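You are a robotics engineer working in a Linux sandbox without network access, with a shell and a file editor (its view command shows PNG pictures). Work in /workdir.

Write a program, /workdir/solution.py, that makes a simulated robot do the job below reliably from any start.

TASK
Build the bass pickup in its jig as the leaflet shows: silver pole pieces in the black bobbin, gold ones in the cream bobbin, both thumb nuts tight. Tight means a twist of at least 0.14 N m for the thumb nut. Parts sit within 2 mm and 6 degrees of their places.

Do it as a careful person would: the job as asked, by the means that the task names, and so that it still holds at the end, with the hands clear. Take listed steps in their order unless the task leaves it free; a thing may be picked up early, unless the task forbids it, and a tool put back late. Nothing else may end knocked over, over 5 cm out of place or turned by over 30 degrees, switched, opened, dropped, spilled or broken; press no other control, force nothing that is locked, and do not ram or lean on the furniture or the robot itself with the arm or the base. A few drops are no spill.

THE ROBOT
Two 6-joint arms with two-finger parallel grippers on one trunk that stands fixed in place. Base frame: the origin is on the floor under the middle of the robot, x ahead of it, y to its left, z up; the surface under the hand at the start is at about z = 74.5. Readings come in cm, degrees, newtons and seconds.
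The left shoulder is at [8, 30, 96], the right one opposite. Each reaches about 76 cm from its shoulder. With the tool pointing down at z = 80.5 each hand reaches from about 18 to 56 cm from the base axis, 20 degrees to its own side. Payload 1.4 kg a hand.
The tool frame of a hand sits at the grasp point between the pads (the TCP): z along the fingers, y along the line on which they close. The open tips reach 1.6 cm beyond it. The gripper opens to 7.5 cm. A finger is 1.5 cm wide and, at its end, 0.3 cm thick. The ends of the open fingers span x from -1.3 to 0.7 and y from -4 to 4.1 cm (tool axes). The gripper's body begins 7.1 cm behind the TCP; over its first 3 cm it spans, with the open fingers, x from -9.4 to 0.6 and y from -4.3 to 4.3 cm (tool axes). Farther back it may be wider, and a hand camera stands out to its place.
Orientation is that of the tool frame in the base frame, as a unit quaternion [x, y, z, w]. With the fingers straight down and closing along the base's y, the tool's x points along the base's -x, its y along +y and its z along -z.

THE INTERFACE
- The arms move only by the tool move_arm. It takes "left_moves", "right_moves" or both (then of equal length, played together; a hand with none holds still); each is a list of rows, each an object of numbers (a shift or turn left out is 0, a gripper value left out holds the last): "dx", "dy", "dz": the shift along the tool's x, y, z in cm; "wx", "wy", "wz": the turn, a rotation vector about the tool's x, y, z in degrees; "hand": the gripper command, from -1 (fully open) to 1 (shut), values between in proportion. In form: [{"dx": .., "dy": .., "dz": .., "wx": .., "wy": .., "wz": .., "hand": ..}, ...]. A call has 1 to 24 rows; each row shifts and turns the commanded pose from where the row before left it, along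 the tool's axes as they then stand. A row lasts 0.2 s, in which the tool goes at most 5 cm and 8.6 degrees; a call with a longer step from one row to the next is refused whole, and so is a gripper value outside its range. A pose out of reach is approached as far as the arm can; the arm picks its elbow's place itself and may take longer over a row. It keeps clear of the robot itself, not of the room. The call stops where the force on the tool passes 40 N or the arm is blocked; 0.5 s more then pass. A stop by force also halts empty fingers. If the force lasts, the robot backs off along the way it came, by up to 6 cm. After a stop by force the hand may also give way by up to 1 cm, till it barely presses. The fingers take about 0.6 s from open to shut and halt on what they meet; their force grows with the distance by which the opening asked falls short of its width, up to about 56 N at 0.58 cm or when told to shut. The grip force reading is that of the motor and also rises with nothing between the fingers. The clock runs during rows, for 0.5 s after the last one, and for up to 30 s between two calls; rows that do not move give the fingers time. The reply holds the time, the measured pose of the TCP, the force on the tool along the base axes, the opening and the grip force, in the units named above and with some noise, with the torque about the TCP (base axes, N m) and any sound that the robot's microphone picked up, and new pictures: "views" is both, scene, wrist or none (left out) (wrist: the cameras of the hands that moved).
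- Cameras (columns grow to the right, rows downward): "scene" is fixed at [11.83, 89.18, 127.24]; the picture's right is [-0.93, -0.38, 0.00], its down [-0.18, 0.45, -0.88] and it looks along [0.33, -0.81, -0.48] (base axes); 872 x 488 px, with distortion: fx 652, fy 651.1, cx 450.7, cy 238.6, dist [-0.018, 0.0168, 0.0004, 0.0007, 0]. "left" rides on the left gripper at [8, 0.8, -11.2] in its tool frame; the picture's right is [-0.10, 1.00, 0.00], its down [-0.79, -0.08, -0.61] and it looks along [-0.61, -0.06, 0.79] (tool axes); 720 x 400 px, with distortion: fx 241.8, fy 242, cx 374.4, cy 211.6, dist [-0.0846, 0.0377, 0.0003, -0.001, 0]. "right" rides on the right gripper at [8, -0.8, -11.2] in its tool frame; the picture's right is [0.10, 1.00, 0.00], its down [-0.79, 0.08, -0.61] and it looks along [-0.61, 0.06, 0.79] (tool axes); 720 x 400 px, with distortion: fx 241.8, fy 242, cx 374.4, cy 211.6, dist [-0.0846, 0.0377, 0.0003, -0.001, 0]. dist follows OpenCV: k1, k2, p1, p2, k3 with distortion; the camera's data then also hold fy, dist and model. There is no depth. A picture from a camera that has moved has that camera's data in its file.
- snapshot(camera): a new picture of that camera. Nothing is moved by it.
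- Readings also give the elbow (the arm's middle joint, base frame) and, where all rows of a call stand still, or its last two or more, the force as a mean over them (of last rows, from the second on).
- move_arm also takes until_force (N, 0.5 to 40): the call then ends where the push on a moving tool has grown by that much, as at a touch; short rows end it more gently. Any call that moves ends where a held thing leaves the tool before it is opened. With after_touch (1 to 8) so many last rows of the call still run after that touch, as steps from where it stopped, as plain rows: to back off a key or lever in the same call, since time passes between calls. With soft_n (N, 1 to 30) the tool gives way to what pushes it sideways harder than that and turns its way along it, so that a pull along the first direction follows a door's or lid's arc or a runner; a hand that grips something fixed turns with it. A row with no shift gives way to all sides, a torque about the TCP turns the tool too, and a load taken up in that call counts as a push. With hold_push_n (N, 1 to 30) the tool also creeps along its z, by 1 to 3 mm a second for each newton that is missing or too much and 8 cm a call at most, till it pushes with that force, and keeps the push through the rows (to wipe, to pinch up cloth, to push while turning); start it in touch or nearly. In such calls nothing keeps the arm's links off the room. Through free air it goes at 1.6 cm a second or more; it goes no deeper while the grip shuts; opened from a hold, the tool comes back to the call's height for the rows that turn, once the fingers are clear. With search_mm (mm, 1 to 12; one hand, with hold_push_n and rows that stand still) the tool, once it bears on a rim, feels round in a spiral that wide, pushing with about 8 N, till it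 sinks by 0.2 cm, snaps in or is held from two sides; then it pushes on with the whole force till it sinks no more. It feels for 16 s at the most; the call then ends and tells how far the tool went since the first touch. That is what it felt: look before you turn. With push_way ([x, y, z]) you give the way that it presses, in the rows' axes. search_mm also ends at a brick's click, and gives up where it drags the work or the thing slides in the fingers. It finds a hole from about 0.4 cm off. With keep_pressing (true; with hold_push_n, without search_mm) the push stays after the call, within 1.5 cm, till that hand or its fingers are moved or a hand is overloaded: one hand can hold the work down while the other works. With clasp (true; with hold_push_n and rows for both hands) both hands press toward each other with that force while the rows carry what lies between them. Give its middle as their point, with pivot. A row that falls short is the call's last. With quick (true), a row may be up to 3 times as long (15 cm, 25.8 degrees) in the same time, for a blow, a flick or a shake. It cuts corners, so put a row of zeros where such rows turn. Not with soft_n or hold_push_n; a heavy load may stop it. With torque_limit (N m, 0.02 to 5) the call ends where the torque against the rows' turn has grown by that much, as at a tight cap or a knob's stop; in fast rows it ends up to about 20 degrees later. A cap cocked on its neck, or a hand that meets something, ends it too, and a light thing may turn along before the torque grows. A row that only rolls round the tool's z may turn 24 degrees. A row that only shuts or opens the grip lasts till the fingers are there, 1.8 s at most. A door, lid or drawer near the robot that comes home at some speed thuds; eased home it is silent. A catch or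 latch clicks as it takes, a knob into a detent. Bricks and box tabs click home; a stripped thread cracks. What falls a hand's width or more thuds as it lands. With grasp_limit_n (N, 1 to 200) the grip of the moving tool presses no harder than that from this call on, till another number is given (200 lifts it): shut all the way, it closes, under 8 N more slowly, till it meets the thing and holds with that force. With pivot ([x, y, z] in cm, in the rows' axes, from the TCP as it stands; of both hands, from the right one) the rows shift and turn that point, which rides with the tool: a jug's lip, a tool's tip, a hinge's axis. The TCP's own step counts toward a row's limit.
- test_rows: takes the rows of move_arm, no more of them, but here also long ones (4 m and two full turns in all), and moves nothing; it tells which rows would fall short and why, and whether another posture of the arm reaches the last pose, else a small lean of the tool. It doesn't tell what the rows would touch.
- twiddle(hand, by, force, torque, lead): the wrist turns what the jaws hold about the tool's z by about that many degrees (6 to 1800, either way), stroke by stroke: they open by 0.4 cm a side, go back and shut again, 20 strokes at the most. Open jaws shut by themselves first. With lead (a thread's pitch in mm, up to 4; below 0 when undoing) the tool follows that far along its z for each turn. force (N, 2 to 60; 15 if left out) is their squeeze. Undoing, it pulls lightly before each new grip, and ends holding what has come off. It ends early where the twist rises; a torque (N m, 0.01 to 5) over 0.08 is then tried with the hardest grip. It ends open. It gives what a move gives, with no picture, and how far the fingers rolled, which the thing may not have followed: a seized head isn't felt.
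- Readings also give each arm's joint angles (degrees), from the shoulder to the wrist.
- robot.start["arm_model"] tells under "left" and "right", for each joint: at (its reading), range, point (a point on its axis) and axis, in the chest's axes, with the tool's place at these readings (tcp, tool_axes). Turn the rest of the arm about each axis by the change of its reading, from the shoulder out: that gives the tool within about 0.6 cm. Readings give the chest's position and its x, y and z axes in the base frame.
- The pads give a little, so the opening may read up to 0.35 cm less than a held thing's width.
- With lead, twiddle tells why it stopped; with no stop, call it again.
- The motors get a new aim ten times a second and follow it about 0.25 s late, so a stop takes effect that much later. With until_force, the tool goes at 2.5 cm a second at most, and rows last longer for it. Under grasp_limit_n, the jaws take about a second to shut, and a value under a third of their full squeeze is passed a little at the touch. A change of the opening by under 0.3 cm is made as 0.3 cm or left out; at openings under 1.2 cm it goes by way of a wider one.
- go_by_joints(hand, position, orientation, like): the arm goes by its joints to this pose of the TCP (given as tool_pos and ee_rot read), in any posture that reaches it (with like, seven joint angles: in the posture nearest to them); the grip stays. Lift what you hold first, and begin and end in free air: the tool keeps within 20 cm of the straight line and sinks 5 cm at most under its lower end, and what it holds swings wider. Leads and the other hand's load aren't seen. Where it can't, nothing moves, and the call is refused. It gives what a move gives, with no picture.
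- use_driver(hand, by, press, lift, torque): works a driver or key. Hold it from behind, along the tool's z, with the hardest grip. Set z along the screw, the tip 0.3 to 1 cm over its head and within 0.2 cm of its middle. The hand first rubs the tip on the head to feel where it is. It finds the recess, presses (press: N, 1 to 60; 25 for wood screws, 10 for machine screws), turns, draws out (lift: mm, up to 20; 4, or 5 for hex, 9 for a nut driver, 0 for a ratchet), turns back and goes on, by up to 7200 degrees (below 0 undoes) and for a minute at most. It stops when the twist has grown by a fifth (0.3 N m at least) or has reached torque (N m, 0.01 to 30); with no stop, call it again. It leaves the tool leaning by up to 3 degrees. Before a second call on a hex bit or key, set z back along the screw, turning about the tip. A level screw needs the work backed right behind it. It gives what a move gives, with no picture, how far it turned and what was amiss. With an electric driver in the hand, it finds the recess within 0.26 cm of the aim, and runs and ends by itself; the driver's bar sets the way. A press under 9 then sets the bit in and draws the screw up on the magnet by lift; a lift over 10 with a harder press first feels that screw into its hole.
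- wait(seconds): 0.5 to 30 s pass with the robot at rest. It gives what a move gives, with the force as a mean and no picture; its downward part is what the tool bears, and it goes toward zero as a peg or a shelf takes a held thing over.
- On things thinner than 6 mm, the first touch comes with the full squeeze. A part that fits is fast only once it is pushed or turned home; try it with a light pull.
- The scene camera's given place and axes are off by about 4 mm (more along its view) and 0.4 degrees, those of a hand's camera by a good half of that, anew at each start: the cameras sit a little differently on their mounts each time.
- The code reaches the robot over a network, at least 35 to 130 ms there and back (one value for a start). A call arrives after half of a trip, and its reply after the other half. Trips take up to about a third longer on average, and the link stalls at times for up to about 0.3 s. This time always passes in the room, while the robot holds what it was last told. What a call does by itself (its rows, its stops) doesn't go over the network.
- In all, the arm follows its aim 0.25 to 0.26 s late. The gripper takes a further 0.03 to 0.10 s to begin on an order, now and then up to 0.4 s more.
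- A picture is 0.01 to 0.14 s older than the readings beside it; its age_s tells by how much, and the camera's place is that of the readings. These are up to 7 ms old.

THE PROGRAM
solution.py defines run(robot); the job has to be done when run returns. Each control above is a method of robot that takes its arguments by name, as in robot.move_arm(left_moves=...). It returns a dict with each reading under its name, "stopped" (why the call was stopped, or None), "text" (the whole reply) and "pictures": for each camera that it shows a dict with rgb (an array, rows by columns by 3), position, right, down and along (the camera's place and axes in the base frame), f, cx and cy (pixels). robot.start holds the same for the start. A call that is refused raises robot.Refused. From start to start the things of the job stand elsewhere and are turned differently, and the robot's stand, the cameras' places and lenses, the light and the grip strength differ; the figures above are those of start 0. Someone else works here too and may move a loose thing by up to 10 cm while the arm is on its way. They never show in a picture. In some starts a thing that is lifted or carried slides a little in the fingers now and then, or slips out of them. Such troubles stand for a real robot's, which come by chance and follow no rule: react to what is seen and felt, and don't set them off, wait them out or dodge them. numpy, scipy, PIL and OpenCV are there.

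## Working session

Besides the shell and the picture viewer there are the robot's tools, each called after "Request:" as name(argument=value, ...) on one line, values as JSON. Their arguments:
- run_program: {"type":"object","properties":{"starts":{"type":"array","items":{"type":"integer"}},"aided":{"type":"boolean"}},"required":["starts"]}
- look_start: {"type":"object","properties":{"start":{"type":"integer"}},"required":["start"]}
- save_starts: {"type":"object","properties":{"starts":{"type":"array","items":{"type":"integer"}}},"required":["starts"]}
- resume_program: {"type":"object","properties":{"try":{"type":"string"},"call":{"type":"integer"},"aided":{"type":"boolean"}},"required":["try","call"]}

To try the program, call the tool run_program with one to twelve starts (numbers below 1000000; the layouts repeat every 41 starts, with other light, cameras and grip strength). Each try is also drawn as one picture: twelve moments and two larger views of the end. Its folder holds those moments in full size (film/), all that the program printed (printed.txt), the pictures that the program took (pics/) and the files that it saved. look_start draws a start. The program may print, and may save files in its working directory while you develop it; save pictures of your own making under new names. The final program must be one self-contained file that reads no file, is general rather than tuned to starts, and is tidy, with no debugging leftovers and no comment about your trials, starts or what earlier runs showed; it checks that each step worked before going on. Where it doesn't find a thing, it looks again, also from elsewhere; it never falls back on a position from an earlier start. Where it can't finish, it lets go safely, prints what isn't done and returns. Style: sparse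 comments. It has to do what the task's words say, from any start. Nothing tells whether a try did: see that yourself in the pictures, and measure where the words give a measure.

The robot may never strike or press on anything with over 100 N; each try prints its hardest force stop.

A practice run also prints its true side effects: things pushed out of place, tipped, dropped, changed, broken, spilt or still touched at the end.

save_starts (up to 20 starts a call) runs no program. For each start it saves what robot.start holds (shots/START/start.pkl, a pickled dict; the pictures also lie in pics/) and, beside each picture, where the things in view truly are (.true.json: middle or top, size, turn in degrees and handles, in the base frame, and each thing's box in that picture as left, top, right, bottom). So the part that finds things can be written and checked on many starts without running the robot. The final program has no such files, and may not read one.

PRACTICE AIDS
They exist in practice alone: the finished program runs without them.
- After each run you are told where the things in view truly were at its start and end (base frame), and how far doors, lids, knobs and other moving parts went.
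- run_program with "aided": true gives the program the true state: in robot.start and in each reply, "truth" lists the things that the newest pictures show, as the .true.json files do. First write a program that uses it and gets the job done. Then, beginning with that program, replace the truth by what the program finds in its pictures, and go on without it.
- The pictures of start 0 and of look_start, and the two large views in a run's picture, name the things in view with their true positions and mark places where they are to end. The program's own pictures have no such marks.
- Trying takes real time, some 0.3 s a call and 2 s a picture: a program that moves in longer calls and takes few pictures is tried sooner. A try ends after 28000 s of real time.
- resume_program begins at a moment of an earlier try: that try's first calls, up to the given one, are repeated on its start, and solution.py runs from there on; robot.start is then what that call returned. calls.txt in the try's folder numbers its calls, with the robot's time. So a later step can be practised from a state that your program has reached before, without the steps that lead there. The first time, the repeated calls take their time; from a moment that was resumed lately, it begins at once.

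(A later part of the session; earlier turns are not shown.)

Request:
run_program(starts=[4,25,29,36,31,10,21,1], aided=true)

```text
start 4: the program ran to its end; ended at 1096 s after 523 calls; force stops 0; side effects: bs shirt was pushed out of place; picture: runs/058_start4/film.png
truly, at the start (base frame, cm): wound bobbin middle [36.9, 18.5, 75.1], turned 74.0 degrees; pole piece middle [50.1, 17.6, 76.5], turned 116.0 degrees; pole piece middle [50.0, -9.8, 76.5], turned -54.0 degrees; pole piece middle [50.9, 35.0, 76.5], turned 107.0 degrees; pole piece middle [48.5, 39.3, 75.6], turned -161.0 degrees; wound bobbin middle [74.9, 14.6, 75.1], turned -91.0 degrees; pole piece middle [47.6, -25.0, 76.5], turned 12.0 degrees; pole piece middle [49.8, -19.5, 76.5], turned 112.0 degrees; pole piece middle [47.3, -11.6, 76.5], turned 25.0 degrees; pole piece middle [56.4, 15.9, 76.5], turned -161.0 degrees; bass pickup cover middle [68.4, -10.0, 76.4], turned 172.0 degrees; thumb nut middle [43.7, 4.0, 75.6], turned -26.0 degrees; thumb nut middle [57.2, -15.4, 76.5], turned -52.0 degrees; pickup baseplate middle [59.5, 5.0, 78.2], turned -90.0 degrees; pickup kit board middle [59.5, 5.0, 76.1], turned -90.0 degrees
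truly, at the end (base frame, cm): wound bobbin middle [36.9, 18.5, 75.1], turned 74.0 degrees; pole piece middle [50.1, 17.6, 76.5], turned 116.0 degrees; pole piece middle [50.0, -9.8, 76.5], turned -54.0 degrees; pole piece middle [50.9, 35.0, 76.5], turned 107.0 degrees; pole piece middle [48.5, 39.3, 75.6], turned -161.0 degrees; wound bobbin middle [57.5, 40.4, 75.1], turned -125.0 degrees; pole piece middle [47.6, -25.0, 76.5], turned 12.0 degrees; pole piece middle [49.8, -19.5, 76.5], turned 112.0 degrees; pole piece middle [47.3, -11.6, 76.5], turned 25.0 degrees; pole piece middle [56.4, 15.9, 76.5], turned -161.0 degrees; bass pickup cover middle [68.4, -10.0, 76.4], turned 172.0 degrees; thumb nut middle [43.7, 4.0, 75.6], turned -26.0 degrees; thumb nut middle [57.1, -15.6, 76.5], turned -142.0 degrees; yellow band t-shirt middle [54.9, 52.2, 77.6], its own corners (two of the hem, then the upper outer ends) [[58.9, 49.6, 74.6], [53.5, 51.6, 74.7], [50.2, 64.1, 74.8], [57.7, 57.6, 74.6]], the middle of its top edge [56.0, 56.9, 79.4], 17% lying open; pickup baseplate middle [59.5, 5.0, 78.2], turned -90.0 degrees; pickup kit board middle [59.5, 5.0, 76.1], turned -90.0 degrees
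truly, parts that move: piano eighth octave c key slides from 0 (shut) to 10 (open) mm: -0 at the start, -0 to -0 on the way, -0 at the end
fitted 0 failures 8 calls 523

start 25: the program ran to its end; ended at 2805 s after 1130 calls; force stops 0; side effects: none; picture: runs/058_start25/film.png
truly, at the start (base frame, cm): wound bobbin middle [51.5, 35.0, 75.1], turned 38.0 degrees; pole piece middle [53.1, 20.7, 76.5], turned 93.0 degrees; pole piece middle [49.8, -7.1, 75.0], turned -87.0 degrees; pole piece middle [50.1, 20.8, 75.6], turned -61.0 degrees; pole piece middle [43.9, 24.8, 75.6], turned -94.0 degrees; wound bobbin middle [72.7, 9.8, 76.0], turned 47.0 degrees; pole piece middle [52.2, -31.8, 75.6], turned 51.0 degrees; pole piece middle [50.1, -20.7, 75.6], turned 165.0 degrees; pole piece middle [49.8, -10.9, 75.0], turned -88.0 degrees; pole piece middle [51.7, 6.4, 76.5], turned -154.0 degrees; bass pickup cover middle [70.4, -16.2, 76.4], turned 93.0 degrees; thumb nut middle [64.4, -22.8, 76.5], turned 98.0 degrees; thumb nut middle [64.0, -27.4, 76.5], turned -128.0 degrees; pickup baseplate middle [64.5, 0.0, 78.2], turned -90.0 degrees; pickup kit board middle [64.5, 0.0, 76.1], turned -90.0 degrees
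truly, at the end (base frame, cm): wound bobbin middle [51.5, 35.0, 75.1], turned 38.0 degrees; pole piece middle [53.1, 20.7, 76.5], turned 93.0 degrees; pole piece middle [49.8, -7.1, 75.0], turned -87.0 degrees; pole piece middle [50.1, 20.8, 75.6], turned -61.0 degrees; pole piece middle [43.9, 24.8, 75.6], turned -94.0 degrees; wound bobbin middle [63.2, 18.5, 76.0], turned 84.0 degrees; pole piece middle [52.2, -31.8, 75.6], turned 51.0 degrees; pole piece middle [50.1, -20.7, 75.6], turned 165.0 degrees; pole piece middle [49.8, -10.9, 75.0], turned -88.0 degrees; pole piece middle [51.7, 6.4, 76.5], turned -154.0 degrees; bass pickup cover middle [70.4, -16.2, 76.4], turned 93.0 degrees; thumb nut middle [64.2, -22.8, 76.5], turned 179.0 degrees; thumb nut middle [63.9, -27.3, 76.5], turned 150.0 degrees; pickup baseplate middle [64.5, 0.0, 78.2], turned -90.0 degrees; pickup kit board middle [64.5, 0.0, 76.1], turned -90.0 degrees; yellow band t-shirt middle [66.2, 50.8, 78.0], its own corners (two of the hem, then the upper outer ends) [[70.4, 53.4, 74.6], [66.5, 49.7, 74.6], [54.9, 53.5, 74.6], [63.2, 54.4, 74.6]], the middle of its top edge [63.0, 52.9, 80.3], 16% lying open
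truly, parts that move: piano eighth octave c key slides from 0 (shut) to 10 (open) mm: -0 at the start, -0 to -0 on the way, -0 at the end
fitted 0 failures 8 calls 1130

start 29: the program ran to its end; ended at 2497 s after 1132 calls; force stops 0; side effects: none; picture: runs/058_start29/film.png
truly, at the start (base frame, cm): wound bobbin middle [46.1, 8.1, 75.1], turned 24.0 degrees; pole piece middle [59.0, 28.6, 75.6], turned 162.0 degrees; pole piece middle [42.2, -17.3, 75.6], turned -63.0 degrees; pole piece middle [54.6, 30.3, 75.6], turned 48.0 degrees; pole piece middle [54.6, 4.1, 76.5], turned 154.0 degrees; wound bobbin middle [78.8, 12.7, 75.8], turned -97.0 degrees; pole piece middle [49.8, -35.9, 75.0], turned -79.0 degrees; pole piece middle [52.3, -11.3, 76.5], turned 49.0 degrees; pole piece middle [40.8, -12.6, 75.6], turned -131.0 degrees; pole piece middle [51.1, 22.8, 76.5], turned 21.0 degrees; bass pickup cover middle [76.4, -22.5, 76.4], turned -72.0 degrees; thumb nut middle [64.3, -26.7, 76.5], turned 76.0 degrees; thumb nut middle [53.9, -5.5, 76.5], turned -39.0 degrees; pickup baseplate middle [64.5, -5.0, 78.2], turned -90.0 degrees; pickup kit board middle [64.5, -5.0, 76.1], turned -90.0 degrees
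truly, at the end (base frame, cm): wound bobbin middle [46.1, 8.1, 75.1], turned 24.0 degrees; pole piece middle [59.0, 28.6, 75.6], turned 162.0 degrees; pole piece middle [42.2, -17.3, 75.6], turned -63.0 degrees; pole piece middle [53.0, 30.5, 75.0], turned 83.0 degrees; pole piece middle [54.6, 4.1, 76.5], turned 154.0 degrees; wound bobbin middle [56.3, 36.4, 75.1], turned -22.0 degrees; pole piece middle [49.8, -35.9, 75.0], turned -79.0 degrees; pole piece middle [52.3, -11.3, 76.5], turned 49.0 degrees; pole piece middle [40.8, -12.6, 75.6], turned -131.0 degrees; pole piece middle [51.1, 22.8, 76.5], turned 21.0 degrees; bass pickup cover middle [76.4, -22.5, 76.4], turned -72.0 degrees; thumb nut middle [64.3, -26.7, 76.5], turned 76.0 degrees; thumb nut middle [53.9, -5.5, 76.5], turned -39.0 degrees; yellow band t-shirt middle [65.9, 45.7, 78.0], its own corners (two of the hem, then the upper outer ends) [[70.4, 48.1, 74.6], [66.3, 44.6, 74.6], [54.4, 48.9, 74.6], [63.2, 49.4, 74.6]], the middle of its top edge [62.8, 48.2, 80.1], 16% lying open; pickup baseplate middle [64.5, -5.0, 78.2], turned -90.0 degrees; pickup kit board middle [64.5, -5.0, 76.1], turned -90.0 degrees
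truly, parts that move: piano eighth octave c key slides from 0 (shut) to 10 (open) mm: -0 at the start, -0 to -0 on the way, -0 at the end; piano seventh octave b key slides from 0 (shut) to 10 (open) mm: -0 at the start, -0 to -0 on the way, -0 at the end; piano seventh octave a key slides from 0 (shut) to 10 (open) mm: -0 at the start, -0 to -0 on the way, -0 at the end; piano seventh octave g key slides from 0 (shut) to 10 (open) mm: -0 at the start, -0 to -0 on the way, -0 at the end; piano seventh octave e key slides from 0 (shut) to 10 (open) mm: -0 at the start, -0 to -0 on the way, -0 at the end; piano seventh octave d key slides from 0 (shut) to 10 (open) mm: -0 at the start, -0 to -0 on the way, -0 at the end; piano seventh octave d sharp key slides from 0 (shut) to 10 (open) mm: -0 at the start, -0 to -0 on the way, -0 at the end; piano seventh octave c key slides from 0 (shut) to 10 (open) mm: -0 at the start, -0 to -0 on the way, -0 at the end
fitted 0 failures 8 calls 1132

start 36: the program ran to its end; ended at 2099 s after 1508 calls; force stops 0; side effects: none; picture: runs/058_start36/film.png
truly, at the start (base frame, cm): wound bobbin middle [67.0, -18.9, 76.0], turned -142.0 degrees; pole piece middle [72.0, -2.8, 75.6], turned 163.0 degrees; pole piece middle [25.8, -41.1, 76.5], turned 105.0 degrees; pole piece middle [47.5, -20.1, 76.5], turned -105.0 degrees; pole piece middle [60.0, -9.5, 76.5], turned 168.0 degrees; wound bobbin middle [68.2, -33.6, 76.0], turned 78.0 degrees; pole piece middle [30.0, -35.9, 76.5], turned -147.0 degrees; pole piece middle [26.5, -37.4, 75.6], turned -53.0 degrees; pole piece middle [24.0, -47.5, 75.6], turned -61.0 degrees; pole piece middle [67.9, 0.1, 75.6], turned -18.0 degrees; bass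 pickup cover middle [49.9, -50.1, 76.4], turned -168.0 degrees; thumb nut middle [33.6, -48.3, 76.5], turned 27.0 degrees; thumb nut middle [23.0, -54.2, 75.5], turned 143.0 degrees; pickup baseplate middle [52.7, -31.5, 78.2], turned -135.0 degrees; pickup kit board middle [52.7, -31.5, 76.1], turned -135.0 degrees
truly, at the end (base frame, cm): pole piece middle [52.5, -29.9, 78.8], turned 168.0 degrees; pole piece middle [49.8, -32.6, 78.8], turned -100.0 degrees; pole piece middle [51.2, -31.3, 78.8], turned -180.0 degrees; pole piece middle [52.9, -32.9, 78.8], turned 20.0 degrees; pole piece middle [51.5, -34.2, 78.8], turned -68.0 degrees; bass pickup cover middle [52.7, -31.4, 78.7], turned -135.0 degrees; thumb nut middle [48.3, -35.8, 79.5], turned -104.0 degrees; thumb nut middle [57.0, -27.1, 79.5], turned 28.0 degrees; pickup baseplate middle [52.7, -31.4, 78.2], turned -135.0 degrees; pickup kit board middle [52.6, -31.5, 76.1], turned -135.0 degrees; pickup leaflet middle [72.8, -51.6, 87.8], turned -135.0 degrees
truly, parts that move: piano seventh octave b key slides from 0 (shut) to 10 (open) mm: -0 at the start, -0 to -0 on the way, -0 at the end; piano eighth octave c key slides from 0 (shut) to 10 (open) mm: -0 at the start, -0 to -0 on the way, -0 at the end; piano seventh octave a key slides from 0 (shut) to 10 (open) mm: -0 at the start, -0 to -0 on the way, -0 at the end; piano seventh octave g key slides from 0 (shut) to 10 (open) mm: -0 at the start, -0 to -0 on the way, -0 at the end
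fitted 13 failures 10 calls 1508

start 31: the program ran to its end; ended at 1783 s after 1296 calls; force stops 0; side effects: none; picture: runs/058_start31/film.png
truly, at the start (base frame, cm): wound bobbin middle [33.8, 23.3, 75.6], turned 85.0 degrees; pole piece middle [47.1, 14.0, 76.5], turned -11.0 degrees; pole piece middle [41.2, -10.4, 76.5], turned 160.0 degrees; pole piece middle [40.6, 23.8, 76.5], turned -71.0 degrees; pole piece middle [36.4, 40.0, 75.6], turned -82.0 degrees; wound bobbin middle [58.1, 10.3, 76.0], turned 140.0 degrees; pole piece middle [36.5, -6.0, 76.5], turned 22.0 degrees; pole piece middle [33.7, -1.9, 75.6], turned -16.0 degrees; pole piece middle [38.2, -23.4, 76.5], turned -139.0 degrees; pole piece middle [44.0, 39.5, 75.6], turned 107.0 degrees; bass pickup cover middle [55.9, -9.7, 76.4], turned -8.0 degrees; thumb nut middle [45.4, -24.6, 76.5], turned 47.0 degrees; thumb nut middle [42.0, 0.1, 76.5], turned -111.0 degrees; pickup baseplate middle [49.5, 5.0, 78.2], turned -90.0 degrees; pickup kit board middle [49.5, 5.0, 76.1], turned -90.0 degrees; yellow band t-shirt middle [51.2, 55.8, 78.0], its own corners (two of the hem, then the upper outer ends) [[55.4, 58.4, 74.6], [51.5, 54.7, 74.6], [39.9, 58.5, 74.6], [48.2, 59.4, 74.6]], the middle of its top edge [48.0, 57.9, 80.3], 16% lying open
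truly, at the end (base frame, cm): pole piece middle [48.4, 6.0, 78.8], turned -34.0 degrees; pole piece middle [48.4, 7.9, 78.8], turned -92.0 degrees; pole piece middle [48.4, 2.2, 78.8], turned -43.0 degrees; pole piece middle [48.4, 4.1, 78.8], turned -11.0 degrees; pole piece middle [50.7, 4.1, 78.8], turned -46.0 degrees; pole piece middle [50.7, 2.2, 78.8], turned 79.0 degrees; pole piece middle [50.7, 7.9, 78.8], turned -53.0 degrees; bass pickup cover middle [49.5, 5.1, 78.7], turned -90.0 degrees; thumb nut middle [49.5, 11.1, 79.5], turned 142.0 degrees; thumb nut middle [49.6, -1.1, 79.5], turned 98.0 degrees; pickup baseplate middle [49.5, 5.0, 78.2], turned -90.0 degrees; pickup kit board middle [49.5, 5.0, 76.1], turned -90.0 degrees; pickup leaflet middle [76.6, 10.3, 87.8], turned -86.0 degrees; yellow band t-shirt middle [51.2, 55.8, 78.0], its own corners (two of the hem, then the upper outer ends) [[55.4, 58.4, 74.6], [51.5, 54.7, 74.6], [39.9, 58.5, 74.6], [48.2, 59.4, 74.6]], the middle of its top edge [48.0, 57.9, 80.3], 16% lying open
truly, parts that move: piano eighth octave c key slides from 0 (shut) to 10 (open) mm: -0 at the start, -0 to -0 on the way, -0 at the end; piano seventh octave b key slides from 0 (shut) to 10 (open) mm: -0 at the start, -0 to -0 on the way, -0 at the end; piano seventh octave a key slides from 0 (shut) to 10 (open) mm: -0 at the start, -0 to -0 on the way, -0 at the end; piano seventh octave g key slides from 0 (shut) to 10 (open) mm: -0 at the start, -0 to -0 on the way, -0 at the end
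fitted 13 failures 1 calls 1296

start 10: the program ran to its end; ended at 1498 s after 1029 calls; force stops 0; side effects: none; picture: runs/058_start10/film.png
truly, at the start (base frame, cm): wound bobbin middle [63.4, -15.3, 76.0], turned -142.0 degrees; pole piece middle [40.0, -11.9, 75.6], turned 40.0 degrees; pole piece middle [38.7, -30.8, 75.9], turned -50.0 degrees; pole piece middle [53.8, -6.0, 76.5], turned 156.0 degrees; pole piece middle [68.9, 0.0, 75.6], turned 122.0 degrees; wound bobbin middle [63.9, -30.9, 76.0], turned -83.0 degrees; pole piece middle [36.0, -26.4, 76.5], turned -3.0 degrees; pole piece middle [38.9, -28.3, 76.5], turned 108.0 degrees; pole piece middle [23.7, -22.2, 75.6], turned 176.0 degrees; pole piece middle [68.9, 4.1, 75.6], turned -130.0 degrees; bass pickup cover middle [40.3, -47.4, 76.4], turned -140.0 degrees; thumb nut middle [30.3, -44.5, 76.5], turned 173.0 degrees; thumb nut middle [34.7, -19.9, 75.6], turned -147.0 degrees; pickup baseplate middle [49.1, -27.9, 78.2], turned -135.0 degrees; pickup kit board middle [49.1, -27.9, 76.1], turned -135.0 degrees
truly, at the end (base frame, cm): wound bobbin middle [48.2, -27.2, 78.3], turned -136.0 degrees; pole piece middle [48.9, -26.5, 78.8], turned 28.0 degrees; pole piece middle [47.6, -27.8, 78.8], turned 66.0 degrees; pole piece middle [50.3, -25.2, 78.8], turned 168.0 degrees; pole piece middle [46.2, -29.1, 78.8], turned 55.0 degrees; pole piece middle [49.2, -29.5, 78.8], turned -1.0 degrees; pole piece middle [47.9, -30.8, 78.8], turned -80.0 degrees; pole piece middle [50.6, -28.2, 78.8], turned 17.0 degrees; pole piece middle [51.9, -26.8, 78.8], turned -41.0 degrees; bass pickup cover middle [49.2, -27.9, 78.7], turned -136.0 degrees; thumb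 nut middle [44.7, -32.2, 79.5], turned 46.0 degrees; thumb nut middle [40.5, -28.4, 76.9], turned -1.0 degrees; pickup baseplate middle [49.1, -28.0, 78.2], turned -135.0 degrees; pickup kit board middle [49.1, -27.9, 76.1], turned -135.0 degrees; pickup leaflet middle [69.3, -48.9, 87.8], turned -135.0 degrees
truly, parts that move: piano eighth octave c key slides from 0 (shut) to 10 (open) mm: -0 at the start, -0 to -0 on the way, -0 at the end; piano seventh octave a key slides from 0 (shut) to 10 (open) mm: -0 at the start, -0 to -0 on the way, -0 at the end; piano seventh octave b key slides from 0 (shut) to 10 (open) mm: -0 at the start, -0 to -0 on the way, -0 at the end
fitted 12 failures 15 calls 1028

start 21: the program ran to its end; ended at 1546 s after 1127 calls; force stops 0; side effects: none; picture: runs/058_start21/film.png
truly, at the start (base frame, cm): wound bobbin middle [39.1, 14.2, 75.6], turned 86.0 degrees; pole piece middle [51.1, 35.0, 75.6], turned -42.0 degrees; pole piece middle [41.2, -7.0, 76.5], turned 92.0 degrees; pole piece middle [32.1, 21.7, 75.6], turned -121.0 degrees; pole piece middle [45.9, 11.3, 76.5], turned -116.0 degrees; wound bobbin middle [62.6, -1.3, 76.0], turned 49.0 degrees; pole piece middle [42.2, -19.8, 76.5], turned -165.0 degrees; pole piece middle [39.8, -27.9, 75.0], turned 91.0 degrees; pole piece middle [45.5, -24.4, 76.5], turned 127.0 degrees; pole piece middle [52.9, 9.0, 76.5], turned 123.0 degrees; bass pickup cover middle [62.5, -16.0, 76.4], turned -67.0 degrees; thumb nut middle [52.2, -25.0, 76.5], turned -157.0 degrees; thumb nut middle [40.2, -34.0, 75.6], turned -146.0 degrees; pickup baseplate middle [54.5, 0.0, 78.2], turned -90.0 degrees; pickup kit board middle [54.5, 0.0, 76.1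], turned -90.0 degrees
truly, at the end (base frame, cm): pole piece middle [53.3, -1.0, 78.8], turned -114.0 degrees; pole piece middle [53.3, 0.9, 78.8], turned 31.0 degrees; pole piece middle [53.3, 2.8, 78.8], turned -92.0 degrees; pole piece middle [53.3, -2.9, 78.8], turned 163.0 degrees; pole piece middle [55.7, 0.9, 78.8], turned -58.0 degrees; pole piece middle [55.7, -2.9, 78.8], turned -64.0 degrees; pole piece middle [55.6, 2.8, 78.8], turned 124.0 degrees; bass pickup cover middle [54.4, 0.0, 78.7], turned -90.0 degrees; thumb nut middle [54.5, 6.0, 79.5], turned -156.0 degrees; thumb nut middle [54.5, -6.2, 79.5], turned 31.0 degrees; pickup baseplate middle [54.5, -0.1, 78.2], turned -90.0 degrees; pickup kit board middle [54.5, -0.1, 76.1], turned -90.0 degrees; pickup leaflet middle [82.0, -4.7, 87.8], turned -88.0 degrees; yellow band t-shirt middle [56.2, 50.8, 78.0], its own corners (two of the hem, then the upper outer ends) [[60.4, 53.4, 74.6], [56.5, 49.7, 74.6], [44.9, 53.5, 74.6], [53.2, 54.4, 74.6]], the middle of its top edge [53.0, 52.9, 80.3], 16% lying open
truly, parts that move: piano seventh octave b key slides from 0 (shut) to 10 (open) mm: -0 at the start, -0 to -0 on the way, -0 at the end; piano eighth octave c key slides from 0 (shut) to 10 (open) mm: -0 at the start, -0 to -0 on the way, -0 at the end
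fitted 13 failures 2 calls 1127

start 1: the program ran to its end; ended at 2034 s after 1499 calls; force stops 0; side effects: none; picture: runs/058_start1/film.png
truly, at the start (base frame, cm): wound bobbin middle [59.9, -2.1, 75.6], turned 50.0 degrees; pole piece middle [59.0, -28.6, 76.5], turned -74.0 degrees; pole piece middle [32.2, -31.1, 75.0], turned -140.0 degrees; pole piece middle [69.9, -6.4, 75.6], turned 68.0 degrees; pole piece middle [59.5, -11.2, 76.5], turned -99.0 degrees; wound bobbin middle [57.5, -40.0, 76.0], turned 93.0 degrees; pole piece middle [36.5, -33.4, 76.5], turned -150.0 degrees; pole piece middle [18.1, -32.4, 75.6], turned 107.0 degrees; pole piece middle [24.9, -31.0, 75.6], turned 69.0 degrees; pole piece middle [47.4, -25.6, 76.5], turned -22.0 degrees; bass pickup cover middle [46.5, -55.6, 76.4], turned 27.0 degrees; thumb nut middle [37.3, -46.5, 76.9], turned -135.0 degrees; thumb nut middle [40.9, -24.7, 76.5], turned 84.0 degrees; pickup baseplate middle [49.1, -35.0, 78.2], turned -135.0 degrees; pickup kit board middle [49.1, -35.0, 76.1], turned -135.0 degrees; pickup leaflet middle [69.3, -55.1, 87.8], turned -135.0 degrees
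truly, at the end (base frame, cm): wound bobbin middle [48.3, -34.2, 78.3], turned -135.0 degrees; pole piece middle [50.4, -32.2, 78.8], turned -56.0 degrees; pole piece middle [47.6, -34.9, 78.8], turned 28.0 degrees; pole piece middle [49.0, -33.5, 78.8], turned 14.0 degrees; pole piece middle [46.3, -36.2, 78.8], turned -101.0 degrees; wound bobbin middle [49.9, -35.9, 78.3], turned 45.0 degrees; pole piece middle [49.3, -36.5, 78.8], turned 40.0 degrees; pole piece middle [52.0, -33.9, 78.8], turned -154.0 degrees; pole piece middle [47.9, -37.8, 78.8], turned -124.0 degrees; pole piece middle [50.6, -35.2, 78.8], turned 146.0 degrees; bass pickup cover middle [49.2, -35.0, 78.7], turned 45.0 degrees; thumb nut middle [44.8, -39.3, 79.5], turned -1.0 degrees; thumb nut middle [53.4, -30.7, 79.5], turned -41.0 degrees; pickup baseplate middle [49.1, -35.0, 78.2], turned -135.0 degrees; pickup kit board middle [49.1, -35.0, 76.1], turned -135.0 degrees; pickup leaflet middle [69.3, -55.1, 87.8], turned -135.0 degrees
truly, parts that move: piano eighth octave c key slides from 0 (shut) to 10 (open) mm: -0 at the start, -0 to -0 on the way, -0 at the end; piano seventh octave a key slides from 0 (shut) to 10 (open) mm: -0 at the start, -0 to -0 on the way, -0 at the end; piano seventh octave b key slides from 0 (shut) to 10 (open) mm: -0 at the start, -0 to -0 on the way, -0 at the end; piano seventh octave g key slides from 0 (shut) to 10 (open) mm: -0 at the start, -0 to -0 on the way, -0 at the end
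fitted 13 failures 7 calls 1499
```

```bash
cd /workdir; for s in 36 31 21 1 10; do echo "== $s"; ./lg 058_start$s "Trying|!!|Error|Refused|way to|drag|rough|probe|DONE|<<< .*False" 210; done
```

```text
== 36
== 058_start36
drag bobbin [ 1.22 19.02  0.66] gain 4.3 ('right', array([-1.33, 15.12,  0.64]), np.float64(24.0), array([ 12.69,  60.21,  66.79,   8.32, -14.74, -32.43]))
  drag from [-0.39  0.26  0.03 -0.02 -0.15  0.26] [ 12.97  60.08  66.48   9.39 -14.71 -32.5 ] TRUE[-0.01  0.01 -0.06] t0 y-7 #101
  drag to [-0.27  0.08  0.08 -0.1  -0.1  -0.15] [ 13.57  50.68  88.15  -3.06 -15.01 -32.69] TRUE[ 2.04  2.98 -0.04] t0 y-4 #102
Trying again: the pole is not down in its place
Trying again: the pole will not go on
rough pole [-11.54  33.11   0.19] left 3.9 [-27.9   70.52  52.6    2.89  -4.68 -46.27]
rough pole [-6.6  33.92  0.2 ] right 7.2 [ 22.26  76.2   47.55  -0.13 -10.43 -62.03]
Trying again: the pole is not where it was
!! stopped stopped in row 1 (right hand): the held thing left the tool; the commanded pose is now the measured one 614
Trying again: the pole was missed by the fingers
Trying again: the nut is not where it was put
rough nut [-2.36 -7.24  3.81] left 14.0 [-52.71  86.72  30.11  87.   -35.13 116.  ]
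Trying again: the nut is out of the hands' reach
rough nut [-5.04 11.28  2.3 ] left 14.0 [-52.84  88.78  30.11  87.    30.25 116.  ]
Trying again: the nut is out of the hands' reach
rough nut [-3.19 40.71  0.11] left 14.0 [-19.81 101.22  30.11  87.    -4.34  67.71]
Trying again: the nut is out of the hands' reach
Trying again: the nut will not go on
!! stopped stopped in row 13 (right hand): the held thing left the tool; the commanded pose is now the measured one 1235
Trying again: stopped in row 13 (right hand): the held thing left the tool; the commanded pose is now the measured one
DONE
probe right free -0.08 -0.14/0 -0.16/0 -0.29/1 -0.23/1 -0.30/1 -0.24/1 -0.32/1 -0.34/1 -0.50/2
probe right free -0.01 -0.11/1 -0.22/1 -0.36/1 -0.37/1 -0.45/1 -0.49/1 -0.57/1 -0.45/1 -0.43/1
== 31
== 058_start31
rough pole [-2.42  9.02  1.11] left 1.7 [-11.01  42.82  97.23  29.94 -38.48 -74.43]
Trying again: the pole will not go on
DONE
probe right free -0.06 -0.12/0 -0.16/0 -0.14/0 -0.13/0 -0.13/0 -0.22/0 -0.24/0 -0.30/1 -0.33/1
probe left free -0.05 -0.12/0 -0.16/1 -0.13/1 -0.20/1 -0.29/1 -0.29/1 -0.30/2 -0.26/4 -0.23/7
== 21
== 058_start21
rough pole [-1.61  9.01  1.1 ] left 2.7 [-22.61  55.38  65.84  45.6  -17.67 -56.82]
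Trying again: the cover is not where it was
!! stopped stopped in row 11 (left hand): the held thing left the tool; the commanded pose is now the measured one 1056
Trying again: stopped in row 11 (left hand): the held thing left the tool; the commanded pose is now the measured one
DONE
probe right free -0.05 -0.19/0 -0.40/0 -0.29/0 -0.33/0 -0.27/1 -0.34/1 -0.47/1 -0.28/1 -0.28/1
probe left free -0.04 -0.21/0 -0.22/0 -0.29/0 -0.35/0 -0.35/1 -0.33/1 -0.39/1 -0.33/1 -0.35/1
== 1
== 058_start1
Trying again: the arm fell short
Trying again: the pole is not where it was
Trying again: the pole sits badly in the hand
rough pole [-5.59 34.94  0.23] right 4.9 [ 19.81  68.86  63.65  -6.26 -11.76 -64.59]
Trying again: the pole will not go on
Trying again: the nut does not feel tight
!! stopped stopped in row 13 (right hand): the held thing left the tool; the commanded pose is now the measured one 960
Trying again: stopped in row 13 (right hand): the held thing left the tool; the commanded pose is now the measured one
Trying again: the nut will not go on
DONE
probe right free -0.02 -0.18/0 -0.21/0 -0.25/0 -0.23/0 -0.22/0 -0.24/1 -0.19/1 -0.18/1 -0.27/1
probe right free -0.07 -0.23/0 -0.26/1 -0.36/1 -0.25/1 -0.28/1 -0.31/1 -0.26/1 -0.23/1 -0.13/1
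== 10
== 058_start10
Refused: it found no way there; nothing moved
On the way to a viewpoint: the arm fell short
Trying again: the pole is not down in its place
rough pole [-8.68 36.66  0.2 ] left 4.6 [-22.95  67.96  65.43  -8.93 -10.43 -60.37]
Trying again: the pole is of the other colour
rough pole [-8.88 36.63  0.18] left 4.6 [-22.99  71.63  51.5    7.76  -8.23 -47.23]
Trying again: the pole is of the other colour
rough pole [-5.8  33.77  0.2 ] left 5.5 [-26.25  72.3   56.65  -4.62  -9.49 -59.58]
Trying again: the nut is not where it was put
rough nut [-5.69 -6.44  1.5 ] left 14.0 [-65.94  91.56  30.11  87.    30.33 116.  ]
Trying again: the nut is out of the hands' reach
Trying again: the nut is not where it was
Trying again: the nut does not feel tight
rough nut [-5.68 -6.45  1.53] left 14.0 [-72.08  92.69  30.11  87.    66.96 116.  ]
Trying again: the nut is out of the hands' reach
rough nut [-5.68 -6.46  1.52] left 14.0 [-57.27  79.71  75.38 -67.44 -10.04  -0.5 ]
Trying again: the nut is out of the hands' reach
rough nut [-5.69 -6.45  1.51] left 14.0 [-72.12  92.7   30.11  87.    67.33 116.  ]
Trying again: the nut is out of the hands' reach
rough nut [-5.68 -6.46  1.52] left 14.0 [-56.74  79.86  75.05 -67.33 -12.21  -0.51]
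Trying again: the nut is out of the hands' reach
rough nut [-5.67 -6.45  1.51] left 14.0 [-61.75  79.9   74.97 -67.27   8.12  -0.6 ]
Trying again: the nut is out of the hands' reach
rough nut [-5.68 -6.45  1.52] left 14.0 [-57.19  79.77  75.32 -67.5  -10.33  -0.51]
Trying again: the nut is out of the hands' reach
rough nut [-5.68 -6.45  1.52] left 14.0 [-69.18  86.42  58.34 -56.9   42.03  -0.51]
Trying again: the nut is out of the hands' reach
rough nut [-5.69 -6.45  1.51] left 14.0 [-70.7   92.27  30.11  87.    55.99 116.  ]
Trying again: the nut is out of the hands' reach
<<< thumb nut 2 False call 1028 t 1497 cpu 184 14:04
```

```bash
cd /workdir; for s in 4 25 29; do echo "== $s"; ./lg 058_start$s "Trying|!!|Error|Refused|way to|^drag|rough|probe|DONE|<<< .*False" 170 | head -40; done
```

```text
== 4
== 058_start4
drag bobbin [15.4   9.64 -0.24] gain -1.2 ('left', array([14.89, 15.6 , -0.26]), np.float64(6.0), array([-12.19,  73.89,  60.01,  -6.5 ,  19.32, 100.19]))
drag bobbin [15.54 10.45 -0.27] gain -1.1 ('left', array([14.87, 17.9 , -0.28]), np.float64(-174.0), array([-11.46,  74.07,  59.54,  -6.34,  19.36, 100.1 ]))
drag bobbin [15.51 11.21 -0.23] gain -1.1 ('left', array([14.92, 17.67, -0.24]), np.float64(6.0), array([  -9.02,   73.53,   61.36,   -8.07,  -14.88, -103.91]))
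drag bobbin [15.53 11.73 -0.23] gain -1.1 ('left', array([14.87, 18.68, -0.24]), np.float64(-174.0), array([  -8.6 ,   73.37,   61.72,   -8.25,  -14.92, -103.96]))
drag bobbin [15.54 12.4  -0.24] gain -1.2 ('left', array([14.91, 18.86, -0.26]), np.float64(-174.0), array([  -8.33,   73.7 ,   57.34,   -0.2 ,  -13.92, -104.91]))
drag bobbin [15.56 12.88 -0.23] gain -1.1 ('left', array([14.87, 19.84, -0.25]), np.float64(6.0), array([  -7.94,   73.52,   57.67,   -0.31,  -13.88, -104.9 ]))
drag bobbin [15.6  13.38 -0.23] gain -1.1 ('left', array([14.88, 20.33, -0.28]), np.float64(-174.0), array([  -7.54,   73.36,   58.03,   -0.49,  -13.82, -104.94]))
drag bobbin [15.65 14.04 -0.24] gain -1.2 ('left', array([14.94, 20.99, -0.26]), np.float64(-174.0), array([  -7.  ,   73.3 ,   58.16,   -0.58,  -13.81, -104.93]))
Trying again: the bobbin cannot be taken the right way
drag bobbin [15.68 14.74 -0.25] gain -1.1 ('left', array([14.89, 22.19, -0.27]), np.float64(7.0), array([  -6.41,   73.16,   58.57,   -0.92,  -13.84, -105.  ]))
drag bobbin [15.7  15.14 -0.24] gain -1.2 ('left', array([14.91, 22.59, -0.26]), np.float64(-173.0), array([  -6.09,   73.03,   58.79,   -0.92,  -13.87, -104.95]))
drag bobbin [15.75 15.77 -0.25] gain -1.2 ('left', array([14.95, 23.22, -0.27]), np.float64(-173.0), array([  -5.52,   73.02,   58.88,   -0.99,  -13.81, -105.03]))
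drag bobbin [15.77 16.29 -0.25] gain -1.2 ('left', array([14.94, 23.74, -0.28]), np.float64(-173.0), array([  -5.12,   72.8 ,   59.22,   -1.15,  -13.83, -105.05]))
drag bobbin [15.76 17.55 -0.24] gain -1.3 ('left', array([14.88, 21.41, -0.27]), np.float64(-6.0), array([  -6.93,   73.48,   61.5 ,   -8.09,  -14.89, -104.04]))
drag bobbin [15.67 18.15 -0.23] gain -1.3 ('left', array([14.86, 20.46, -0.25]), np.float64(175.0), array([ -6.97,  72.88,  59.73,  -5.89, -14.38, -88.63]))
drag bobbin [15.28 20.01 -0.24] gain -1.4 ('left', array([14.85, 21.94, -0.29]), np.float64(-175.0), array([  -3.65,   71.63,   61.57,   -2.4 ,  -13.82, -105.05]))
drag bobbin [15.17 20.25 -0.22] gain -1.4 ('left', array([14.74, 22.17, -0.25]), np.float64(-4.0), array([ -5.06,  71.72,  59.76,  -4.52, -14.57, -73.91]))
Trying again: the bobbin cannot be taken the right way
Trying again: the bobbin is not where it was
drag bobbin [-2.52 43.41 -0.26] gain -inf None
Trying again: the bobbin is out of the hands' reach
drag bobbin [15.02 21.23 -0.25] gain -1.4 ('left', array([14.7 , 22.68, -0.27]), np.float64(3.0), array([ -2.72,  70.82,  61.59,  -5.57, -14.63, -74.  ]))
drag bobbin [14.97 21.91 -0.21] gain -1.4 ('left', array([14.66, 23.35, -0.28]), np.float64(-177.0), array([ -2.13,  70.7 ,  61.85,  -5.6 , -14.62, -73.87]))
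drag bobbin [14.89 22.43 -0.21] gain -1.5 ('left', array([14.63, 24.9 , -0.28]), np.float64(2.0), array([ -1.7 ,  70.45,  62.35,  -5.81, -14.68, -73.86]))
drag bobbin [15.06 24.15 -0.22] gain 3.9 ('left', array([13.7 , 37.55, -0.31]), np.float64(7.0), array([-0.2 , 74.38, 48.3 ,  8.83, 18.58, 56.24]))
drag bobbin [14.28 37.67 -0.22] gain 17.7 ('left', array([ 0.97, 36.98, -0.26]), np.float64(104.0), array([  8.15,  72.09,  60.35,  -0.92,  18.4 , 100.86]))
drag bobbin [13.99 37.65 -0.23] gain 17.4 ('left', array([-1.81, 36.89, -0.26]), np.float64(-81.0), array([ 8.73, 71.48, 58.92,  0.92, 17.95, 85.55]))
drag bobbin [10.89 37.48 -0.21] gain 5.4 ('left', array([-3.  , 34.84, -0.24]), np.float64(106.0), array([ 9.13, 65.77, 65.54,  4.19, 16.94, 71.56]))
Trying again: the bobbin is not where it was
Trying again: the bobbin is not where it was
Trying again: the bobbin is not where it was
Trying again: the bobbin is not where it was
<<< cream bobbin False call 523 t 1096 cpu 367 14:06
== 25
== 058_start25
drag bobbin [8.26 9.85 0.69] gain 15.7 ('left', array([-1.66, 28.76,  0.67]), np.float64(-152.0), array([-15.49,  69.84,  63.4 ,  -8.88, -17.2 , -86.68]))
drag bobbin [8.2  9.97 0.64] gain 15.6 ('left', array([-1.61, 24.17,  0.63]), np.float64(-147.0), array([-15.8 ,  69.58,  63.93,  -9.35, -16.99, -86.53]))
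drag bobbin [ 8.1  10.13  0.65] gain 15.6 ('left', array([ 0.12, 25.6 ,  0.64]), np.float64(-154.0), array([-15.69,  69.2 ,  64.81,  -9.76, -17.01, -86.54]))
drag bobbin [ 8.04 10.34  0.63] gain 15.6 ('left', array([-0.96, 27.57,  0.61]), np.float64(27.0), array([-16.3 ,  69.56,  63.16,  -4.15,  15.43, 103.17]))
drag bobbin [ 8.01 10.38  0.64] gain 15.6 ('left', array([-0.98, 27.62,  0.61]), np.float64(27.0), array([-16.45,  69.44,  63.17,  -4.01,  15.56, 103.32]))
drag bobbin [ 8.03 10.41  0.64] gain 15.6 ('left', array([-0.97, 27.66,  0.62]), np.float64(27.0), array([-16.45,  69.49,  63.1 ,  -3.93,  15.62, 103.28]))
drag bobbin [ 8.05 10.43  0.64] gain 15.6 ('left', array([-0.96, 27.68,  0.62]), np.float64(27.0), array([-16.42,  69.51,  63.03,  -3.86,  15.66, 103.31]))
drag bobbin [ 8.04 10.5   0.64] gain 15.6 ('left', array([-0.97, 27.75,  0.62]), np.float64(-153.0), array([-16.37,  69.43,  63.19,  -3.94,  15.67, 103.32]))
Trying again: the bobbin cannot be taken the right way
drag bobbin [ 8.06 10.51  0.64] gain 15.6 ('left', array([-0.95, 27.76,  0.61]), np.float64(-153.0), array([-16.36,  69.48,  63.11,  -3.9 ,  15.67, 103.34]))
drag bobbin [ 8.01 10.59  0.65] gain 15.5 ('left', array([-1.75, 29.15,  0.62]), np.float64(-152.0), array([-16.3 ,  69.24,  63.47,  -4.06,  15.67, 103.38]))
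drag bobbin [ 8.04 10.63  0.63] gain 15.6 ('left', array([-1.72, 29.19,  0.6 ]), np.float64(-152.0), array([-16.29,  69.31,  63.42,  -4.03,  15.73, 103.36]))
drag bobbin [ 8.02 10.67  0.64] gain 15.5 ('left', array([-1.75, 29.24,  0.61]), np.float64(-152.0), array([-16.24,  69.2 ,  63.65,  -4.12,  15.65, 103.36]))
drag bobbin [ 8.02 10.7   0.64] gain 15.5 ('left', array([-1.75, 29.27,  0.61]), np.float64(-152.0), array([-16.13,  69.31,  63.63,  -4.18,  15.72, 103.35]))
drag bobbin [ 8.03 10.75  0.64] gain 15.5 ('left', array([-1.75, 29.33,  0.61]), np.float64(-152.0), array([-16.17,  69.16,  63.7 ,  -4.17,  15.73, 103.35]))
drag bobbin [ 8.01 10.79  0.66] gain 15.5 ('left', array([-1.77, 29.36,  0.64]), np.float64(-152.0), array([-16.16,  69.2 ,  63.91,  -4.21,  15.74, 103.42]))
drag bobbin [ 8.05 10.86  0.64] gain 15.5 ('left', array([-1.74, 29.44,  0.62]), np.float64(-152.0), array([-16.07,  69.09,  63.8 ,  -4.16,  15.71, 103.4 ]))
Trying again: the bobbin cannot be taken the right way
drag bobbin [ 8.02 10.88  0.66] gain 15.5 ('left', array([-1.76, 29.46,  0.64]), np.float64(28.0), array([-16.07,  69.12,  64.03,  -4.28,  15.73, 103.37]))
drag bobbin [ 8.01 10.93  0.67] gain 15.5 ('left', array([-1.77, 29.51,  0.64]), np.float64(28.0), array([-16.  ,  69.06,  64.13,  -4.31,  15.72, 103.33]))
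drag bobbin [ 8.09 10.96  0.63] gain 15.6 ('left', array([-2.12, 27.16,  0.6 ]), np.float64(-144.0), array([-16.8 ,  67.88,  63.95,  -3.59, -16.13, -87.31]))
drag bobbin [ 7.88 11.28  0.66] gain 15.4 ('left', array([-0.89, 28.11,  0.65]), np.float64(-153.0), array([-15.78,  68.62,  65.07,  -4.84,  15.76, 103.39]))
drag bobbin [ 7.93 11.32  0.63] gain 15.5 ('left', array([-2.3 , 27.53,  0.61]), np.float64(-144.0), array([-16.55,  67.22,  65.42,  -4.38, -16.17, -87.29]))
drag bobbin [ 7.86 11.84  0.64] gain 15.3 ('left', array([-1.55, 23.17,  0.61]), np.float64(-147.0), array([-17.44,  65.93,  65.54,  -3.2 , -16.32, -72.46]))
drag bobbin [ 7.72 12.15  0.66] gain 15.2 ('left', array([-2.09, 27.56,  0.62]), np.float64(36.0), array([-15.91,  66.09,  68.04,  -5.73, -16.13, -87.3 ]))
drag bobbin [ 7.64 12.38  0.63] gain 15.4 ('left', array([-11.94,  10.31,   0.61]), np.float64(-90.0), array([-16.93,  64.42,  68.77,  -4.88, -16.35, -72.43]))
Trying again: the bobbin cannot be taken the right way
drag bobbin [ 7.35 12.34  0.67] gain 15.2 ('left', array([-11.34,  10.37,   0.65]), np.float64(-89.0), array([-17.56,  63.97,  69.22,  -0.88, -14.98, -88.09]))
drag bobbin [ 7.18 12.32  0.66] gain 15.2 ('left', array([-11.43,   9.36,   0.64]), np.float64(99.0), array([-15.59,  65.25,  67.2 ,  -4.04, -16.29, -72.46]))
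drag bobbin [ 7.   12.3   0.61] gain 15.1 ('left', array([-11.61,   9.35,   0.58]), np.float64(-81.0), array([-15.62,  64.82,  68.04,  -4.6 , -16.31, -72.46]))
drag bobbin [ 6.72 12.28  0.62] gain 14.9 ('left', array([-11.41,   9.41,   0.59]), np.float64(-81.0), array([-16.31,  64.51,  67.99,  -0.32, -14.9 , -88.12]))
drag bobbin [ 6.46 12.2   0.64] gain 14.8 ('left', array([-11.89,  10.4 ,   0.63]), np.float64(91.0), array([-18.15,  63.05,  68.09,   5.18, -13.74, -88.69]))
drag bobbin [ 6.31 12.16  0.65] gain 14.7 ('left', array([-11.56,  10.41,   0.64]), np.float64(91.0), array([-18.2 ,  62.62,  68.91,   4.69, -13.76, -88.69]))
drag bobbin [ 6.14 12.16  0.64] gain 14.5 ('left', array([-9.56,  9.66,  0.63]), np.float64(100.0), array([-16.3 ,  64.36,  66.18,   1.76, -15.1 , -73.26]))
drag bobbin [ 5.8  12.06  0.67] gain 14.4 ('left', array([-9.4 ,  9.64,  0.66]), np.float64(100.0), array([-16.45,  63.53,  67.72,   1.  , -15.1 , -73.27]))
Trying again: the bobbin cannot be taken the right way
drag bobbin [ 5.53 11.99  0.63] gain 14.2 ('left', array([-9.68,  9.58,  0.61]), np.float64(100.0), array([-16.56,  62.93,  68.98,   0.37, -15.1 , -73.26]))
drag bobbin [ 5.23 11.96  0.66] gain 14.1 ('left', array([-9.49,  9.63,  0.64]), np.float64(-80.0), array([-17.21,  62.73,  68.72,   4.73, -13.95, -88.8 ]))
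drag bobbin [ 5.12 11.93  0.65] gain 14.0 ('left', array([-9.59,  9.59,  0.63]), np.float64(100.0), array([-17.25,  62.54,  69.13,   4.55, -13.86, -88.75]))
== 29
== 058_start29
drag bobbin [14.98 17.52  0.32] gain -5.5 ('left', array([15.32, 29.03, -0.34]), np.float64(177.0), array([ -11.04,   87.65,   33.5 ,   -1.62,  -19.58, -103.12]))
drag bobbin [15.07 18.51 -0.23] gain -2.9 ('left', array([14.77, 23.46, -0.31]), np.float64(4.0), array([  -8.83,   84.82,   40.21,   -5.57,  -19.82, -103.15]))
drag bobbin [15.12 19.24 -0.23] gain -2.8 ('left', array([14.82, 24.69, -0.31]), np.float64(5.0), array([  -8.33,   84.42,   40.79,   -5.92,  -19.85, -103.22]))
drag bobbin [15.14 19.71 -0.23] gain -2.8 ('left', array([14.79, 25.66, -0.32]), np.float64(5.0), array([  -7.97,   84.28,   41.5 ,   -6.35,  -19.85, -103.25]))
drag bobbin [15.16 19.99 -0.22] gain -2.8 ('left', array([14.8 , 25.94, -0.31]), np.float64(-175.0), array([  -7.78,   84.07,   41.83,   -6.45,  -19.89, -103.29]))
drag bobbin [15.18 20.66 -0.23] gain -2.7 ('left', array([14.83, 26.12, -0.32]), np.float64(-175.0), array([  -7.3 ,   83.41,   43.2 ,   -7.15,  -19.89, -103.27]))
drag bobbin [15.2  21.4  -0.23] gain -2.7 ('left', array([14.74, 27.85, -0.33]), np.float64(-175.0), array([-8.94, 83.11, 43.37, -6.91, 16.21, 98.52]))
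drag bobbin [15.29 22.08 -0.24] gain -2.4 ('left', array([14.49, 31.01, -0.36]), np.float64(7.0), array([-8.43, 82.83, 44.07, -7.36, 16.23, 98.48]))
Trying again: the bobbin cannot be taken the right way
drag bobbin [15.26 22.54 -0.23] gain -2.5 ('left', array([14.55, 30.98, -0.33]), np.float64(6.0), array([-8.03, 82.57, 44.69, -7.72, 16.24, 98.62]))
drag bobbin [15.29 23.36 -0.24] gain -2.5 ('left', array([14.44, 30.79, -0.34]), np.float64(-175.0), array([-8.87, 83.18, 43.53, -7.16, 16.27, 98.58]))
drag bobbin [15.16 27.47 -0.25] gain -2.4 ('left', array([14.41, 30.86, -0.32]), np.float64(6.0), array([-5.68, 80.9 , 48.22, -9.65, 16.24, 98.57]))
drag bobbin [15.13 28.27 -0.24] gain -2.3 ('left', array([14.4 , 30.95, -0.32]), np.float64(-166.0), array([ -3.57,  80.1 ,  49.95, -10.6 ,  16.24,  98.54]))
drag bobbin [15.   28.83 -0.25] gain -2.3 ('left', array([14.39, 31.07, -0.32]), np.float64(-166.0), array([ -3.14,  79.3 ,  51.7 , -11.61,  16.23,  98.58]))
drag bobbin [14.85 29.2  -0.24] gain -2.3 ('left', array([14.31, 31.62, -0.31]), np.float64(7.0), array([ -4.35,  79.15,  52.05, -11.82,  16.32,  98.52]))
drag bobbin [14.78 29.86 -0.22] gain -2.3 ('left', array([14.24, 32.28, -0.29]), np.float64(8.0), array([ -3.61,  78.75,  52.84, -12.36,  16.02,  98.34]))
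drag bobbin [14.76 30.16 -0.24] gain -2.3 ('left', array([14.21, 32.59, -0.31]), np.float64(-172.0), array([ -3.51,  78.54,  53.26, -12.48,  16.27,  98.33]))
Trying again: the bobbin cannot be taken the right way
drag bobbin [14.79 30.61 -0.26] gain -2.3 ('left', array([14.31, 32.  , -0.33]), np.float64(9.0), array([ -3.2 ,  78.6 ,  53.43, -12.5 ,  16.3 ,  98.48]))
drag bobbin [14.75 30.83 -0.24] gain -2.2 ('left', array([14.1 , 32.7 , -0.31]), np.float64(-169.0), array([ -3.1 ,  78.33,  53.84, -12.8 ,  16.23,  98.51]))
drag bobbin [14.73 31.19 -0.25] gain -2.0 ('left', array([12.68, 33.75, -0.32]), np.float64(-143.0), array([-0.84, 80.18, 40.96,  2.35, 15.02, 69.5 ]))
drag bobbin [14.24 32.3  -0.2 ] gain 19.0 ('left', array([-4.8 , 37.29, -0.29]), np.float64(82.0), array([  0.15,  75.11,  53.12,  -0.77,  13.96, 100.46]))
Trying again: a bobbin is lost
drag bobbin [14.15 32.4  -0.23] gain 19.1 ('left', array([-4.57, 37.26, -0.3 ]), np.float64(82.0), array([ -0.04,  74.46,  54.86,  -1.7 ,  14.24, 100.63]))
Trying again: a bobbin is lost
drag bobbin [14.12 32.52 -0.26] gain 18.8 ('left', array([-4.64, 37.36, -0.32]), np.float64(82.0), array([  0.3 ,  76.1 ,  48.17,   7.36,  13.11, 101.49]))
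drag bobbin [-3.89 42.48 -0.25] gain -inf None
Trying again: the bobbin is out of the hands' reach
drag bobbin [14.04 32.58 -0.26] gain 19.0 ('left', array([-4.78, 37.39, -0.33]), np.float64(82.0), array([  0.04,  73.77,  56.18,  -2.43,  14.27, 100.58]))
drag bobbin [13.87 32.67 -0.23] gain 19.0 ('left', array([-4.61, 37.33, -0.3 ]), np.float64(82.0), array([  0.02,  72.91,  58.13,  -3.46,  14.22, 100.61]))
drag bobbin [13.78 32.85 -0.2 ] gain 18.8 ('left', array([-4.66, 37.54, -0.27]), np.float64(-98.0), array([  0.77,  74.21,  51.79,   5.46,  12.93, 101.33]))
drag bobbin [13.66 32.83 -0.23] gain 19.1 ('left', array([-4.99, 37.37, -0.28]), np.float64(82.0), array([  0.07,  71.92,  60.26,  -4.56,  14.27, 100.62]))
drag bobbin [13.53 32.93 -0.24] gain 19.0 ('left', array([-4.69, 37.36, -0.3 ]), np.float64(-98.0), array([  0.4 ,  72.71,  55.24,   3.71,  13.15, 101.47]))
drag bobbin [13.47 32.97 -0.23] gain 19.0 ('left', array([-4.81, 37.35, -0.27]), np.float64(-98.0), array([  0.41,  72.32,  56.03,   3.31,  13.09, 101.48]))
drag bobbin [13.39 33.01 -0.23] gain 18.9 ('left', array([-4.89, 37.4 , -0.3 ]), np.float64(-98.0), array([  0.11,  70.8 ,  62.42,  -5.74,  14.27, 100.53]))
drag bobbin [13.29 33.06 -0.24] gain 18.9 ('left', array([-4.57, 37.32, -0.29]), np.float64(82.0), array([  0.44,  71.61,  57.54,   2.48,  13.17, 101.44]))
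Trying again: the bobbin cannot be taken the right way
drag bobbin [13.18 33.12 -0.22] gain 18.9 ('left', array([-4.71, 37.35, -0.28]), np.float64(82.0), array([  0.45,  71.18,  58.4 ,   2.05,  13.15, 101.52]))
drag bobbin [13.27 33.55 -0.24] gain 18.8 ('left', array([-4.72, 37.68, -0.3 ]), np.float64(82.0), array([  0.99,  71.01,  58.42,   2.04,  13.16, 101.47]))
```

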